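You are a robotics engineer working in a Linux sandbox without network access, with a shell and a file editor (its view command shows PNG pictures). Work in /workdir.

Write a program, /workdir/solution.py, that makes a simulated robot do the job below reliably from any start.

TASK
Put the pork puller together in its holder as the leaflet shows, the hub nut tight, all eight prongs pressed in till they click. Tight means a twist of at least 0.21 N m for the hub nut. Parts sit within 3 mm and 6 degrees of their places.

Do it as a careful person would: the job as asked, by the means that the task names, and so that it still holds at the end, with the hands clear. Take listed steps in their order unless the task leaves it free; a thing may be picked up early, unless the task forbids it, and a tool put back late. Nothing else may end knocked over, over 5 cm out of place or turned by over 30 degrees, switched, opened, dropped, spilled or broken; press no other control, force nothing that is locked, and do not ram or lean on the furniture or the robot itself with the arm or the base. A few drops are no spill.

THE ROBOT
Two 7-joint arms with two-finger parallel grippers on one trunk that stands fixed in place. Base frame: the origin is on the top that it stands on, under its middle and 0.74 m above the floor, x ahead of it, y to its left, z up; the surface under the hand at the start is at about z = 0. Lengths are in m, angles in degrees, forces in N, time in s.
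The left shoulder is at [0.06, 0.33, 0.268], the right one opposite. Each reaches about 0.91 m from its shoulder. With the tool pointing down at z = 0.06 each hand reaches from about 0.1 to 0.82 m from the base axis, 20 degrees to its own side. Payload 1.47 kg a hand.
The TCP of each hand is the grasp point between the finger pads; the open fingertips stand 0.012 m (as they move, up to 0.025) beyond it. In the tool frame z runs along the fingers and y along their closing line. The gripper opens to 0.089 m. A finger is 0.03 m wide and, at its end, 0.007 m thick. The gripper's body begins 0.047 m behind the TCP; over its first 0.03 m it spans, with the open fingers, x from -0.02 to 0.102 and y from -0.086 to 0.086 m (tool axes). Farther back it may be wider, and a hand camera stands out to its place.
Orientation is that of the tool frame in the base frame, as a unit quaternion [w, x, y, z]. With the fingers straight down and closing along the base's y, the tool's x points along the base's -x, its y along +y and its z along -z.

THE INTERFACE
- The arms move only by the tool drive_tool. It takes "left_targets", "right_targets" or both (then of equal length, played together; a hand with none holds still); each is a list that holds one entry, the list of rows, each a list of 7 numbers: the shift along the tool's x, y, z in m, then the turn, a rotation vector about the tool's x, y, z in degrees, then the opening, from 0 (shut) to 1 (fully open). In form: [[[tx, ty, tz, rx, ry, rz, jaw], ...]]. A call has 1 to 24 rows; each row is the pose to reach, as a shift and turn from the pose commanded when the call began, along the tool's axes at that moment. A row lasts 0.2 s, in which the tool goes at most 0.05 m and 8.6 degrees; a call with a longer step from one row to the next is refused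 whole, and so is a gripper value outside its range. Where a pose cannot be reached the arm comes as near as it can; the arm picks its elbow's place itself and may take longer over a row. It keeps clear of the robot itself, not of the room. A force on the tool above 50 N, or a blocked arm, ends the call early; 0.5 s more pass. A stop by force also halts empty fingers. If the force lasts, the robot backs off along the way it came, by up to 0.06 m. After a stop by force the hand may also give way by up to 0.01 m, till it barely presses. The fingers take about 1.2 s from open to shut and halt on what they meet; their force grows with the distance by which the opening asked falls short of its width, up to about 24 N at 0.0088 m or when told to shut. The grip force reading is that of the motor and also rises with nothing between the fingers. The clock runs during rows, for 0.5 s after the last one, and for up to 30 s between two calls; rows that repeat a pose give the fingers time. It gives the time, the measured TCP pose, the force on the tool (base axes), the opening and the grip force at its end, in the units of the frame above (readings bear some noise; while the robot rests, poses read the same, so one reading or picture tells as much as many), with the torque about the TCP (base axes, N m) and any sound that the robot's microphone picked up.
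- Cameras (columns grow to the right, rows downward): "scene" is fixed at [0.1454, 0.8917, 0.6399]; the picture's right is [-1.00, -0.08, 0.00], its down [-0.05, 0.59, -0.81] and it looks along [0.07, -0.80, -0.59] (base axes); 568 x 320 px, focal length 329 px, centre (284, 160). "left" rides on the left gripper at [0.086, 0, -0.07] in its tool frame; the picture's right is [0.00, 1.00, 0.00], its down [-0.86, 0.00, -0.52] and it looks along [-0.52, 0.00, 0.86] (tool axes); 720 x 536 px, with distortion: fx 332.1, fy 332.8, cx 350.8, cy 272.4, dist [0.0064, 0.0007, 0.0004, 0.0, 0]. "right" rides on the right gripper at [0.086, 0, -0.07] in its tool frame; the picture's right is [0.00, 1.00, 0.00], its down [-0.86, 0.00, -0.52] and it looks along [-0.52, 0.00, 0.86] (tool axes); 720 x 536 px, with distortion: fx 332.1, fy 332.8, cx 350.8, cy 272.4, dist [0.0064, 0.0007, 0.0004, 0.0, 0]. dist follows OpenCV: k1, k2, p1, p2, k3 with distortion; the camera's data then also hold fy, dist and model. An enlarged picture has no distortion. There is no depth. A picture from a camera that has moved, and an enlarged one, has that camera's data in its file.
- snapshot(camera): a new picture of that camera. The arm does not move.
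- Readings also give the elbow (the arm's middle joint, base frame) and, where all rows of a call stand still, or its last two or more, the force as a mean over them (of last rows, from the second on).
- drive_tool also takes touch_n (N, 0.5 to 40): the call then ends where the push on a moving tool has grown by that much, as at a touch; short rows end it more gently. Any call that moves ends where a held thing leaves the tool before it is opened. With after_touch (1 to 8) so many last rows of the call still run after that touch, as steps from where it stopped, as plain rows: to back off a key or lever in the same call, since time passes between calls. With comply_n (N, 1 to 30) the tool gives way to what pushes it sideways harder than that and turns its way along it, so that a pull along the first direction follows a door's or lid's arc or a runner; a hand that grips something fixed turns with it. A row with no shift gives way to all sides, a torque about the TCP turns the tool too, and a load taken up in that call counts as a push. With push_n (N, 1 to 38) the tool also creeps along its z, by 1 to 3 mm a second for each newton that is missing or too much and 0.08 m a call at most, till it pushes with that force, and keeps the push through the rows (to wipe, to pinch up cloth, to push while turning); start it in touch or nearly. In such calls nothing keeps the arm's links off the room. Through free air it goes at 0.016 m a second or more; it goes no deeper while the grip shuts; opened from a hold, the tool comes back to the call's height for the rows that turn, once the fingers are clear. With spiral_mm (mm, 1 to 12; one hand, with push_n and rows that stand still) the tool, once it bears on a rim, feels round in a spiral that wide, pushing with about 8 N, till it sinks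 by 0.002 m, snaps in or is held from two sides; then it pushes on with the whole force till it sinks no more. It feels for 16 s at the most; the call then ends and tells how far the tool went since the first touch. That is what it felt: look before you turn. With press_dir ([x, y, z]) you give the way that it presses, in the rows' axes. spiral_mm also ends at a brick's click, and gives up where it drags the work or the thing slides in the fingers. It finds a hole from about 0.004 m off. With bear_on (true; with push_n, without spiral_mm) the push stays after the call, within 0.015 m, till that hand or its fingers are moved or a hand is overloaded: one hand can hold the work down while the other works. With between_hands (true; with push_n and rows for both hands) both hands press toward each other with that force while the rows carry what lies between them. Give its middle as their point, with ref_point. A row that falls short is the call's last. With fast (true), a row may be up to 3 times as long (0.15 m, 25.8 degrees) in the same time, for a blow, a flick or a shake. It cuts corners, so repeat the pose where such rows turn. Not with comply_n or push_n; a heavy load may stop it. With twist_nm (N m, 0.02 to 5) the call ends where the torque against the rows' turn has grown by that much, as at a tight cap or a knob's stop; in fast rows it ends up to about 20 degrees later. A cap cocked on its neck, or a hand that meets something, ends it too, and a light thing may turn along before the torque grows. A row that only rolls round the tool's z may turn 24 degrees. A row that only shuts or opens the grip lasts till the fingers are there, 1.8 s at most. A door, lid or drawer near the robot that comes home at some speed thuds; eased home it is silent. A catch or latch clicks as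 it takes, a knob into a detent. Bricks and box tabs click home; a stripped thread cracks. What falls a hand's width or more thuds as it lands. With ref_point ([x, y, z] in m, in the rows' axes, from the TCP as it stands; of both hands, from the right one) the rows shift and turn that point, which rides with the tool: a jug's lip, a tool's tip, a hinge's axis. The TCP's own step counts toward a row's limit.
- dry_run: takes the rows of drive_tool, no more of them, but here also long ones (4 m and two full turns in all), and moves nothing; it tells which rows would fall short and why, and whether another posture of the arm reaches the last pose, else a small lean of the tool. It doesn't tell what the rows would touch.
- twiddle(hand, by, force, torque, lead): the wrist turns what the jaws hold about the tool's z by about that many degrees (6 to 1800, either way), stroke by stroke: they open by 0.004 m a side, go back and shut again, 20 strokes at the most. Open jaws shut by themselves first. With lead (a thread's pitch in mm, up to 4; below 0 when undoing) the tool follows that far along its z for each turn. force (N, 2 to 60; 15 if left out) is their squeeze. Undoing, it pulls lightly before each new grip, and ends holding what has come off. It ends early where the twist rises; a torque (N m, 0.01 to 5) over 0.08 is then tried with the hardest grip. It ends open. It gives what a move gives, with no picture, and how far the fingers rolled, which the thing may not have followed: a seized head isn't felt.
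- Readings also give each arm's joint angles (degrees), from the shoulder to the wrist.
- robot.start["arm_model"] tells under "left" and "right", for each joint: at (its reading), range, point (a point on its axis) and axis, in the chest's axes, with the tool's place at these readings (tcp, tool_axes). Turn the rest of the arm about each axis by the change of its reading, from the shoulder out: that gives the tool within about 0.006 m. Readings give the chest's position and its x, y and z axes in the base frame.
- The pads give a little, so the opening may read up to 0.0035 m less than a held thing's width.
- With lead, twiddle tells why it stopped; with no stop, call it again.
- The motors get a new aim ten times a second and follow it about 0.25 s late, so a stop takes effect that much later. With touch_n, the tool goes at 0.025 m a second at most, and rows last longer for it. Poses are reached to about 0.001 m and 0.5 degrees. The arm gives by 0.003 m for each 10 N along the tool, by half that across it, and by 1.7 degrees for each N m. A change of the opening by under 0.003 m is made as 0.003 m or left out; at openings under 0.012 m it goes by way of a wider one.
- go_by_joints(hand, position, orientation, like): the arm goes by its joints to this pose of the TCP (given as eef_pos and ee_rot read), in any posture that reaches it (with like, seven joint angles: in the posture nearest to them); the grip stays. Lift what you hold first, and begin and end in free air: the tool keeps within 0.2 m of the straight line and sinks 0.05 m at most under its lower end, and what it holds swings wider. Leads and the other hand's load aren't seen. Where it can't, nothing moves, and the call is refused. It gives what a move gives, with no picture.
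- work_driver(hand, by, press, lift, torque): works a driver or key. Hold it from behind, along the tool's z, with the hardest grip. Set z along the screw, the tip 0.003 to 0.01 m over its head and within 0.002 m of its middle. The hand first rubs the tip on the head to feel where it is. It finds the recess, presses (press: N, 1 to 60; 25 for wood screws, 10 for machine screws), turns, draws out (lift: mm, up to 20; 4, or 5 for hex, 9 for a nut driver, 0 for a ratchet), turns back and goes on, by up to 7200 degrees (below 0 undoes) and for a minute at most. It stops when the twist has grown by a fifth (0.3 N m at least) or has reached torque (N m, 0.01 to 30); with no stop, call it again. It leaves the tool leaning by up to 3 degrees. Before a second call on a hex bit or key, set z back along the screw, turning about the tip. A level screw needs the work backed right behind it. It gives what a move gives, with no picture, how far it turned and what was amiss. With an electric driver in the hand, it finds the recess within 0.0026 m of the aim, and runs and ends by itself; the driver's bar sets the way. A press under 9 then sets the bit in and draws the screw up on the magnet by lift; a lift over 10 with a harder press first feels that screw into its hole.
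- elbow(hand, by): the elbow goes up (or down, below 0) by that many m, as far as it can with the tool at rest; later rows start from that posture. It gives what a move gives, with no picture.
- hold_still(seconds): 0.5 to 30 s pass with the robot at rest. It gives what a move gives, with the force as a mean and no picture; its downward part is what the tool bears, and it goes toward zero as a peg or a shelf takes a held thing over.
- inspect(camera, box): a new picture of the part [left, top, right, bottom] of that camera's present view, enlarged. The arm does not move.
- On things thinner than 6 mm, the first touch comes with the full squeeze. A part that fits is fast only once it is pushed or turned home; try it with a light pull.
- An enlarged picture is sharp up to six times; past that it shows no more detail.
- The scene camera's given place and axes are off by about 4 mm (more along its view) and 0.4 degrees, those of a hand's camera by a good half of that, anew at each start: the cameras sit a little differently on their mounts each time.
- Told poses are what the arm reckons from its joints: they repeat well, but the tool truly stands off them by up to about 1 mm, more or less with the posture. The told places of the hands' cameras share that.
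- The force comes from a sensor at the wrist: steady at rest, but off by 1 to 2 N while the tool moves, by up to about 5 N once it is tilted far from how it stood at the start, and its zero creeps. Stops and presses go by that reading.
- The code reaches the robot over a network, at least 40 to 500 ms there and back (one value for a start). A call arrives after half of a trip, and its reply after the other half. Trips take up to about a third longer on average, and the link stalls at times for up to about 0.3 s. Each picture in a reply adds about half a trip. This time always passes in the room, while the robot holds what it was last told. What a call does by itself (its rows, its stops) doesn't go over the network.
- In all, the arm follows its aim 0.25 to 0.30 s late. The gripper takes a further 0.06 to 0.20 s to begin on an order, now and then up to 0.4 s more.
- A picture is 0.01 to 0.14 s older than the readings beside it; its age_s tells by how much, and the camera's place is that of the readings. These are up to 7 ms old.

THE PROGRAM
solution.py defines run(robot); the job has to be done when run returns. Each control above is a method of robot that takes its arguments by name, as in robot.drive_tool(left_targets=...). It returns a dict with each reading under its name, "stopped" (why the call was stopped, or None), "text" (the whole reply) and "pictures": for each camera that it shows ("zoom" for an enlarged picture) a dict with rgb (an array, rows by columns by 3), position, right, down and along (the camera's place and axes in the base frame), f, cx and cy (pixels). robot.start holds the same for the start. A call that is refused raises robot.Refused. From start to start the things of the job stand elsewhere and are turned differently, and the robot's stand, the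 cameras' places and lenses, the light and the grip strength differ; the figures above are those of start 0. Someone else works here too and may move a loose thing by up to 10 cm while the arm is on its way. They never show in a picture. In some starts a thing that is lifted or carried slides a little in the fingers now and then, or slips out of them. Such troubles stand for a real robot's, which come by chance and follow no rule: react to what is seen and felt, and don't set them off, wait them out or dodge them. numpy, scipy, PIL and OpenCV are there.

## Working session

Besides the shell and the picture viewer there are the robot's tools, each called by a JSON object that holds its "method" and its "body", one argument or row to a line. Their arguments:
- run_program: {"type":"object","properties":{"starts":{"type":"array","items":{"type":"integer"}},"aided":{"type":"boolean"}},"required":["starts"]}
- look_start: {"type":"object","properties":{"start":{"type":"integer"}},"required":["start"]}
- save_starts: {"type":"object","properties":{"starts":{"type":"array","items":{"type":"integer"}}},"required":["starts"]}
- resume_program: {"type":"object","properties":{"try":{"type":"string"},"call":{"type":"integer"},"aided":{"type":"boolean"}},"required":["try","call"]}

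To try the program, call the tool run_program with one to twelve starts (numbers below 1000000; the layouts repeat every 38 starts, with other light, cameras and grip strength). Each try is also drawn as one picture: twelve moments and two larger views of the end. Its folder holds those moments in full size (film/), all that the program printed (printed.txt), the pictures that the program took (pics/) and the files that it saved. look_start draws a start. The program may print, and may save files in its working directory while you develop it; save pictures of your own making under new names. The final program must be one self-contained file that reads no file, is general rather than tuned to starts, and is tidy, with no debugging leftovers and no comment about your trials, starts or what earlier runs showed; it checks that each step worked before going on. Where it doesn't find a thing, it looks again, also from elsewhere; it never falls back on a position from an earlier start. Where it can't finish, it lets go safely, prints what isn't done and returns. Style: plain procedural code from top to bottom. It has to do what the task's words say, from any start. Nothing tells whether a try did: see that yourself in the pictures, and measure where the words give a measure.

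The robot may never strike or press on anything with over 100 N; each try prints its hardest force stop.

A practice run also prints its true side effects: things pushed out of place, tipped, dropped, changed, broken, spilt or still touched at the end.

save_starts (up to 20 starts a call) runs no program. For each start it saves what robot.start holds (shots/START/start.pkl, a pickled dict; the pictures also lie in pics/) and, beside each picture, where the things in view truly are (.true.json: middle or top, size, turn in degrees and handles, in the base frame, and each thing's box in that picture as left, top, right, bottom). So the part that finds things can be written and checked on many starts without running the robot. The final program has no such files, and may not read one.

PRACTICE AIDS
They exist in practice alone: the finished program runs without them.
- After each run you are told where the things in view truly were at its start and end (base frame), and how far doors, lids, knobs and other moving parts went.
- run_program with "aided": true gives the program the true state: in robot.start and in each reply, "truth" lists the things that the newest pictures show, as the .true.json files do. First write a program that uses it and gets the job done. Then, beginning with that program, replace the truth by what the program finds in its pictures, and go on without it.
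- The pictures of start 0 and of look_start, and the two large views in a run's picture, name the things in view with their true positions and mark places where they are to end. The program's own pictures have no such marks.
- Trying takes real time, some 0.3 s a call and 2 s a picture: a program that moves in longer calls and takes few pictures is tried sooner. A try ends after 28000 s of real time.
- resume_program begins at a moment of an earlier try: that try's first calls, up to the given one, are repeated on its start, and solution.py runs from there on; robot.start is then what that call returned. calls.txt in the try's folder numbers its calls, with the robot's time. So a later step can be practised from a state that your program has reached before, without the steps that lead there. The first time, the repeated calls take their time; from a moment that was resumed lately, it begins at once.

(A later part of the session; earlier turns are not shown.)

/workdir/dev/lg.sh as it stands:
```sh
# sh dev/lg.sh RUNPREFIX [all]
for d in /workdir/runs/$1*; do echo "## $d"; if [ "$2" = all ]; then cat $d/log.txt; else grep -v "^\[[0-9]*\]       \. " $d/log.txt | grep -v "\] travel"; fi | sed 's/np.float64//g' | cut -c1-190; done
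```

View /workdir/dev/m0.png

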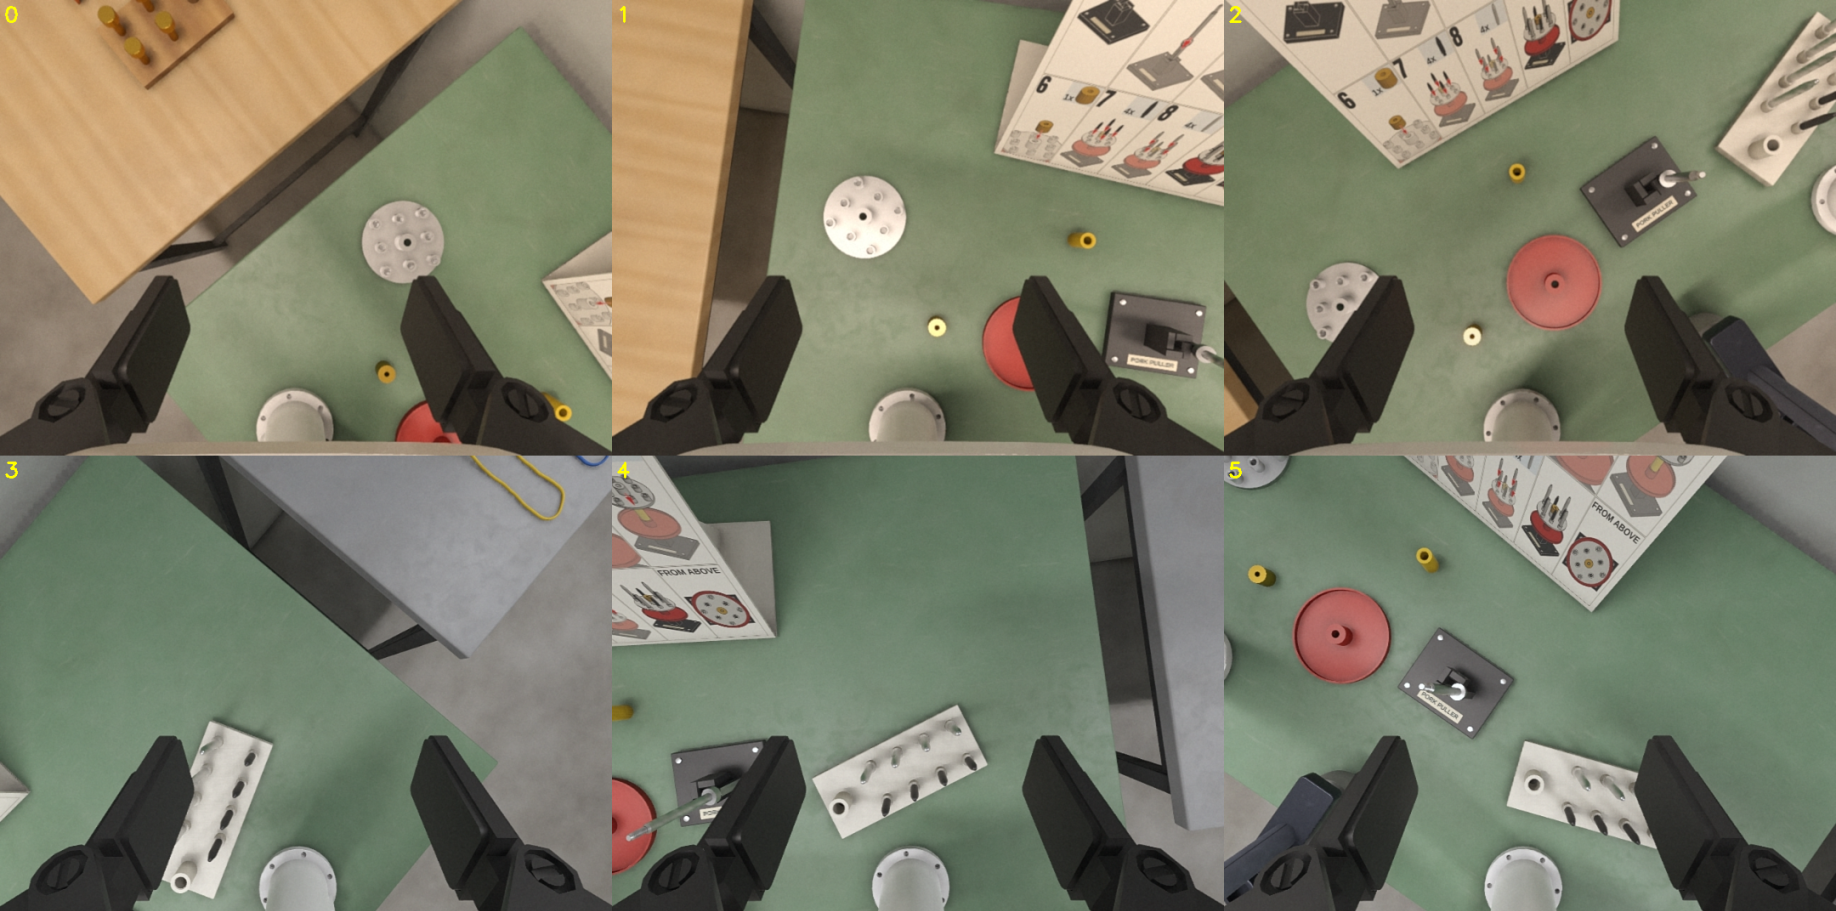

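```bash
cd /workdir; for r in 030_start105 030_start81 030_start77; do sh dev/lg.sh $r | grep -E "##|plan|SETBACK" | head -24; done; grep -h "plans" runs/030_*/log.txt | sed 's/np.float64//' | awk '{print $3,$4,$5,$6,$7,$8,$9}' | grep -v prong | sort | awk '{printf "%s | ", $0} NR%3==0 {print ""}' | sed -E 's/([0-9]\.[0-9])[0-9]+/\1/g' | head -50; cat dev/x_reach.py
```

```text
## /workdir/runs/030_start105
[89] plans sleeve ((19.325657789033944), 'left', 30, 0, 315)
[89] plan left 30 0 315 after 2
[89] plans disc ((4.7406836650736635), 'left', 0, 315, 315)
[89] plan left 0 315 315 after 2
[89] plans nut ((7.432312906412485), 'left', 0, 315, 315)
[89] plan left 0 315 315 after 2
[89] plans shaft ((1.7116769056444125), 'left', 0, 45, 315)
[89] plan left 0 45 315 after 2
[123] plans guard ((3.7875965673748744), 'left', 0, 15, 315)
[123] plan left 0 15 315 after 2
[149] plans sleeve ((19.324355308438406), 'left', 30, 0, 315)
[149] SETBACK no way to reach the sleeve
[152] plans sleeve ((19.324355308438406), 'left', 30, 0, 315)
[152] SETBACK no way to reach the sleeve
[154] plans sleeve ((19.324355308438406), 'left', 30, 0, 315)
[154] SETBACK no way to reach the sleeve
[156] plans sleeve ((19.324355308438406), 'left', 30, 0, 315)
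[156] SETBACK no way to reach the sleeve
[158] plans sleeve ((19.324355308438406), 'left', 30, 0, 315)
[158] SETBACK no way to reach the sleeve
[160] plans sleeve ((19.324355308438406), 'left', 30, 0, 315)
[160] SETBACK no way to reach the sleeve
[162] plans sleeve ((19.324355308438406), 'left', 30, 0, 315)
## /workdir/runs/030_start81
[91] plans sleeve ((21.90137533729316), 'right', -12, 150, 90)
[103] plan right -12 150 90 after 2
[103] plans disc ((6.286787390903635), 'right', 0, 45, 45)
[103] plan right 0 45 45 after 2
[103] plans nut ((7.320966722445488), 'right', 0, 45, 15)
[103] plan right 0 45 15 after 2
[103] plans shaft ((3.798854166551036), 'right', 10, 90, 0)
[103] plan right 10 90 0 after 2
[140] plans guard ((3.3461262422274696), 'right', 0, 75, 15)
[140] plan right 0 75 15 after 2
[174] plans sleeve ((22.09601780689718), 'right', -12, 150, 90)
[174] plan right -12 150 90 after 2
[191] SETBACK the sleeve is not where it was
[222] plans sleeve 0
[222] SETBACK no way to reach the sleeve
[225] plans sleeve 0
[225] SETBACK no way to reach the sleeve
[226] plans sleeve 0
[226] SETBACK no way to reach the sleeve
[228] plans sleeve 0
[228] SETBACK no way to reach the sleeve
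[230] plans sleeve 0
[230] SETBACK no way to reach the sleeve
## /workdir/runs/030_start77
[96] plans sleeve ((3.008812143809308), 'left', 0, 30, 315)
[96] plan left 0 30 315 after 2
[96] plans disc ((4.74038629845351), 'left', 0, 45, 315)
[96] plan left 0 45 315 after 2
[96] plans nut ((7.45058406919285), 'left', 0, 15, 315)
[96] plan left 0 15 315 after 2
[96] plans shaft ((1.1156409657489865), 'left', 0, 30, 300)
[96] plan left 0 30 300 after 2
[133] plans guard ((5.400210660956657), 'left', 0, 0, 315)
[133] plan left 0 0 315 after 2
[164] plans sleeve ((3.006978836584871), 'left', 0, 30, 315)
[164] plan left 0 30 315 after 2
[198] plans disc ((4.740820754283465), 'left', 0, 45, 315)
[198] plan left 0 45 315 after 2
[229] plans nut ((7.451018525022804), 'left', 0, 15, 315)
[229] plan left 0 15 315 after 2
[435] plans short prong 1 ((19.18696617253406), 'left', 0, 315, 45)
[435] plan left 0 315 45 after 2
[489] plans short prong 2 ((23.590298777653242), 'left', 0, 255, 135)
[489] plan left 0 255 135 after 2
[534] plans short prong 3 ((35.17243400931235), 'right', 10, 180, 45)
[544] plan right 10 180 45 after 2
[602] plans short prong 4 ((37.09030847044139), 'right', 30, 195, 300)
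disc ((12.1), 'left', 20, 315, 315)  | disc ((12.1), 'left', 20, 315, 315)  | disc ((4.5), 'left', 0, 45, 315)  | 
disc ((4.5), 'left', 0, 45, 315)  | disc ((4.6), 'left', 0, 45, 315)  | disc ((4.6), 'left', 0, 45, 315)  | 
disc ((4.7), 'left', 0, 45, 315)  | disc ((4.7), 'left', 0, 315, 315)  | disc ((4.7), 'left', 0, 45, 315)  | 
disc ((5.2), 'left', 0, 45, 315)  | disc ((5.2), 'left', 0, 45, 315)  | disc ((5.6), 'left', 0, 45, 315)  | 
disc ((5.8), 'right', 0, 45, 45)  | disc ((5.8), 'right', 0, 45, 45)  | disc ((5.8), 'left', 0, 45, 315)  | 
disc ((6.0), 'right', 0, 315, 45)  | disc ((6.0), 'right', 0, 315, 45)  | disc ((6.1), 'right', 0, 315, 45)  | 
disc ((6.1), 'right', 0, 315, 45)  | disc ((6.2), 'right', 0, 45, 45)  | disc ((7.7), 'left', 10, 45, 315)  | 
disc ((7.7), 'left', 10, 45, 315)  | guard ((10.4), 'left', 20, 315, 300)  | guard ((3.2), 'right', 0, 60, 15)  | 
guard ((3.2), 'right', 0, 75, 15)  | guard ((3.3), 'right', 0, 75, 15)  | guard ((3.7), 'right', 0, 60, 45)  | 
guard ((3.7), 'left', 0, 15, 315)  | guard ((5.4), 'left', 0, 0, 315)  | guard ((6.4), 'left', 10, 0, 315)  | 
guard ((6.7), 'right', 10, 60, 45)  | guard ((7.3), 'left', 10, 0, 315)  | guard ((7.4), 'left', 10, 345, 315)  | 
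nut ((11.8), 'right', 0, 330, 45)  | nut ((12.3), 'right', 0, 330, 45)  | nut ((12.5), 'right', 0, 165, 15)  | 
nut ((12.5), 'right', 0, 165, 15)  | nut ((14.0), 'left', 20, 345, 300)  | nut ((7.2), 'right', 0, 30, 15)  | 
nut ((7.2), 'right', 0, 30, 15)  | nut ((7.3), 'right', 0, 45, 15)  | nut ((7.3), 'left', 0, 345, 315)  | 
nut ((7.3), 'left', 0, 345, 315)  | nut ((7.4), 'left', 0, 30, 315)  | nut ((7.4), 'left', 0, 30, 315)  | 
nut ((7.4), 'left', 0, 330, 300)  | nut ((7.4), 'left', 0, 330, 300)  | nut ((7.4), 'left', 0, 315, 315)  | 
nut ((7.4), 'left', 0, 15, 315)  | nut ((7.4), 'left', 0, 15, 315)  | nut ((7.5), 'left', 0, 315, 315)  | 
nut ((7.5), 'left', 0, 315, 315)  | nut ((8.0), 'right', 0, 60, 45)  | nut ((8.0), 'right', 0, 60, 45)  | 
shaft ((0.6), 'right', 0, 120, 30)  | shaft ((0.7), 'right', 0, 105, 15)  | shaft ((0.9), 'left', 0, 45, 315)  | 
shaft ((1.1), 'left', 0, 30, 300)  | shaft ((1.2), 'right', 0, 135, 45)  | shaft ((1.3), 'left', 0, 45, 315)  | 
shaft ((1.4), 'left', 0, 60, 330)  | shaft ((1.7), 'left', 0, 45, 315)  | shaft ((3.7), 'right', 10, 90, 0)  | 
shaft ((3.8), 'right', 10, 90, 0)  | shaft ((3.9), 'right', 10, 30, 30)  | shaft ((4.2), 'right', 10, 120, 30)  | 
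shaft ((4.2), 'right', 10, 120, 30)  | sleeve ((19.3), 'left', 30, 0, 315)  | sleeve ((19.3), 'left', 30, 0, 315)  | 
sleeve ((19.3), 'left', 30, 0, 315)  | sleeve ((19.3), 'left', 30, 0, 315)  | sleeve ((19.3), 'left', 30, 0, 315)  | 
sleeve ((19.3), 'left', 30, 0, 315)  | sleeve ((19.3), 'left', 30, 0, 315)  | sleeve ((19.3), 'left', 30, 0, 315)  | 
sleeve ((2.5), 'left', 0, 0, 315)  | sleeve ((2.5), 'left', 0, 0, 315)  | sleeve ((2.5), 'left', 0, 0, 315)  | 
sleeve ((2.5), 'left', 0, 0, 315)  | sleeve ((2.6), 'right', 0, 45, 15)  | sleeve ((2.6), 'right', 0, 45, 15)  | 
sleeve ((2.6), 'left', 0, 345, 300)  | sleeve ((2.6), 'left', 0, 345, 300)  | sleeve ((2.8), 'left', 0, 315, 315)  | 
sleeve ((21.9), 'right', -12, 150, 90)  | sleeve ((22.0), 'right', -12, 150, 90)  | sleeve ((3.0), 'left', 0, 30, 315)  | 
sleeve ((3.0), 'left', 0, 30, 315)  | sleeve ((3.2), 'right', 0, 75, 15)  | sleeve ((3.2), 'right', 0, 75, 15)  | 
sleeve ((3.2), 'left', 0, 15, 315)  | sleeve ((3.4), 'left', 0, 330, 300)  | sleeve ((3.5), 'right', 0, 75, 45)  | 
sleeve ((3.5), 'right', 0, 75, 45)  | sleeve ((3.5), 'left', 0, 15, 315)  | sleeve ((3.5), 'left', 0, 15, 315)  | 
sleeve ((9.8), 'right', 10, 45, 45)  | sleeve ((9.8), 'right', 10, 45, 45)  | sleeve 0      | 
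sleeve 0      | sleeve 0      | sleeve 0      | 
sleeve 0      | sleeve 0      | 
def _run(robot):
    begin(robot)
    name='sleeve'; here=job.poses[name]; texts={}
    hand='left'; use(hand); park(hand)
    things=obstacles(hand,[name]); pts=hand_skin(GRIPS[name].approach)
    for low in (14,21):
        GRIPS[name].low=low*MM
        for lean in (10,20,30,40,48,-35,-45,-55):
            row=''
            for spin in range(0,360,8):
                goal=chain(here,tool_on(name,spin,lean))
                room=np.min([spare_room(hand,raised(goal,h),pts,things) for h in (0,0.03,0.05)],axis=0)
                span=wrist_of(hand,goal)[0]
                if room[:-1].min()<0 or abs(arm_terms(hand,goal)[5])>165 or span<0.09: continue
                path = route(hand, raised(goal, 0.04), 0.25)
                path = path[::-(len(path) // 22 + 1)][::-1]+[raised(goal,-0.002)]
                t=job.robot.dry_run(**rows_for(hand, path))['text']
                ok='fall short' not in t
                row+=f"{spin}{'+' if ok else '-'}({room[:-1].min()*1e3:.0f},{span*1e3:.0f}{'' if ok else ','+t.split('short by ')[1][2:5]}) "
            log(f'{low} {lean:4d} {row}')
```

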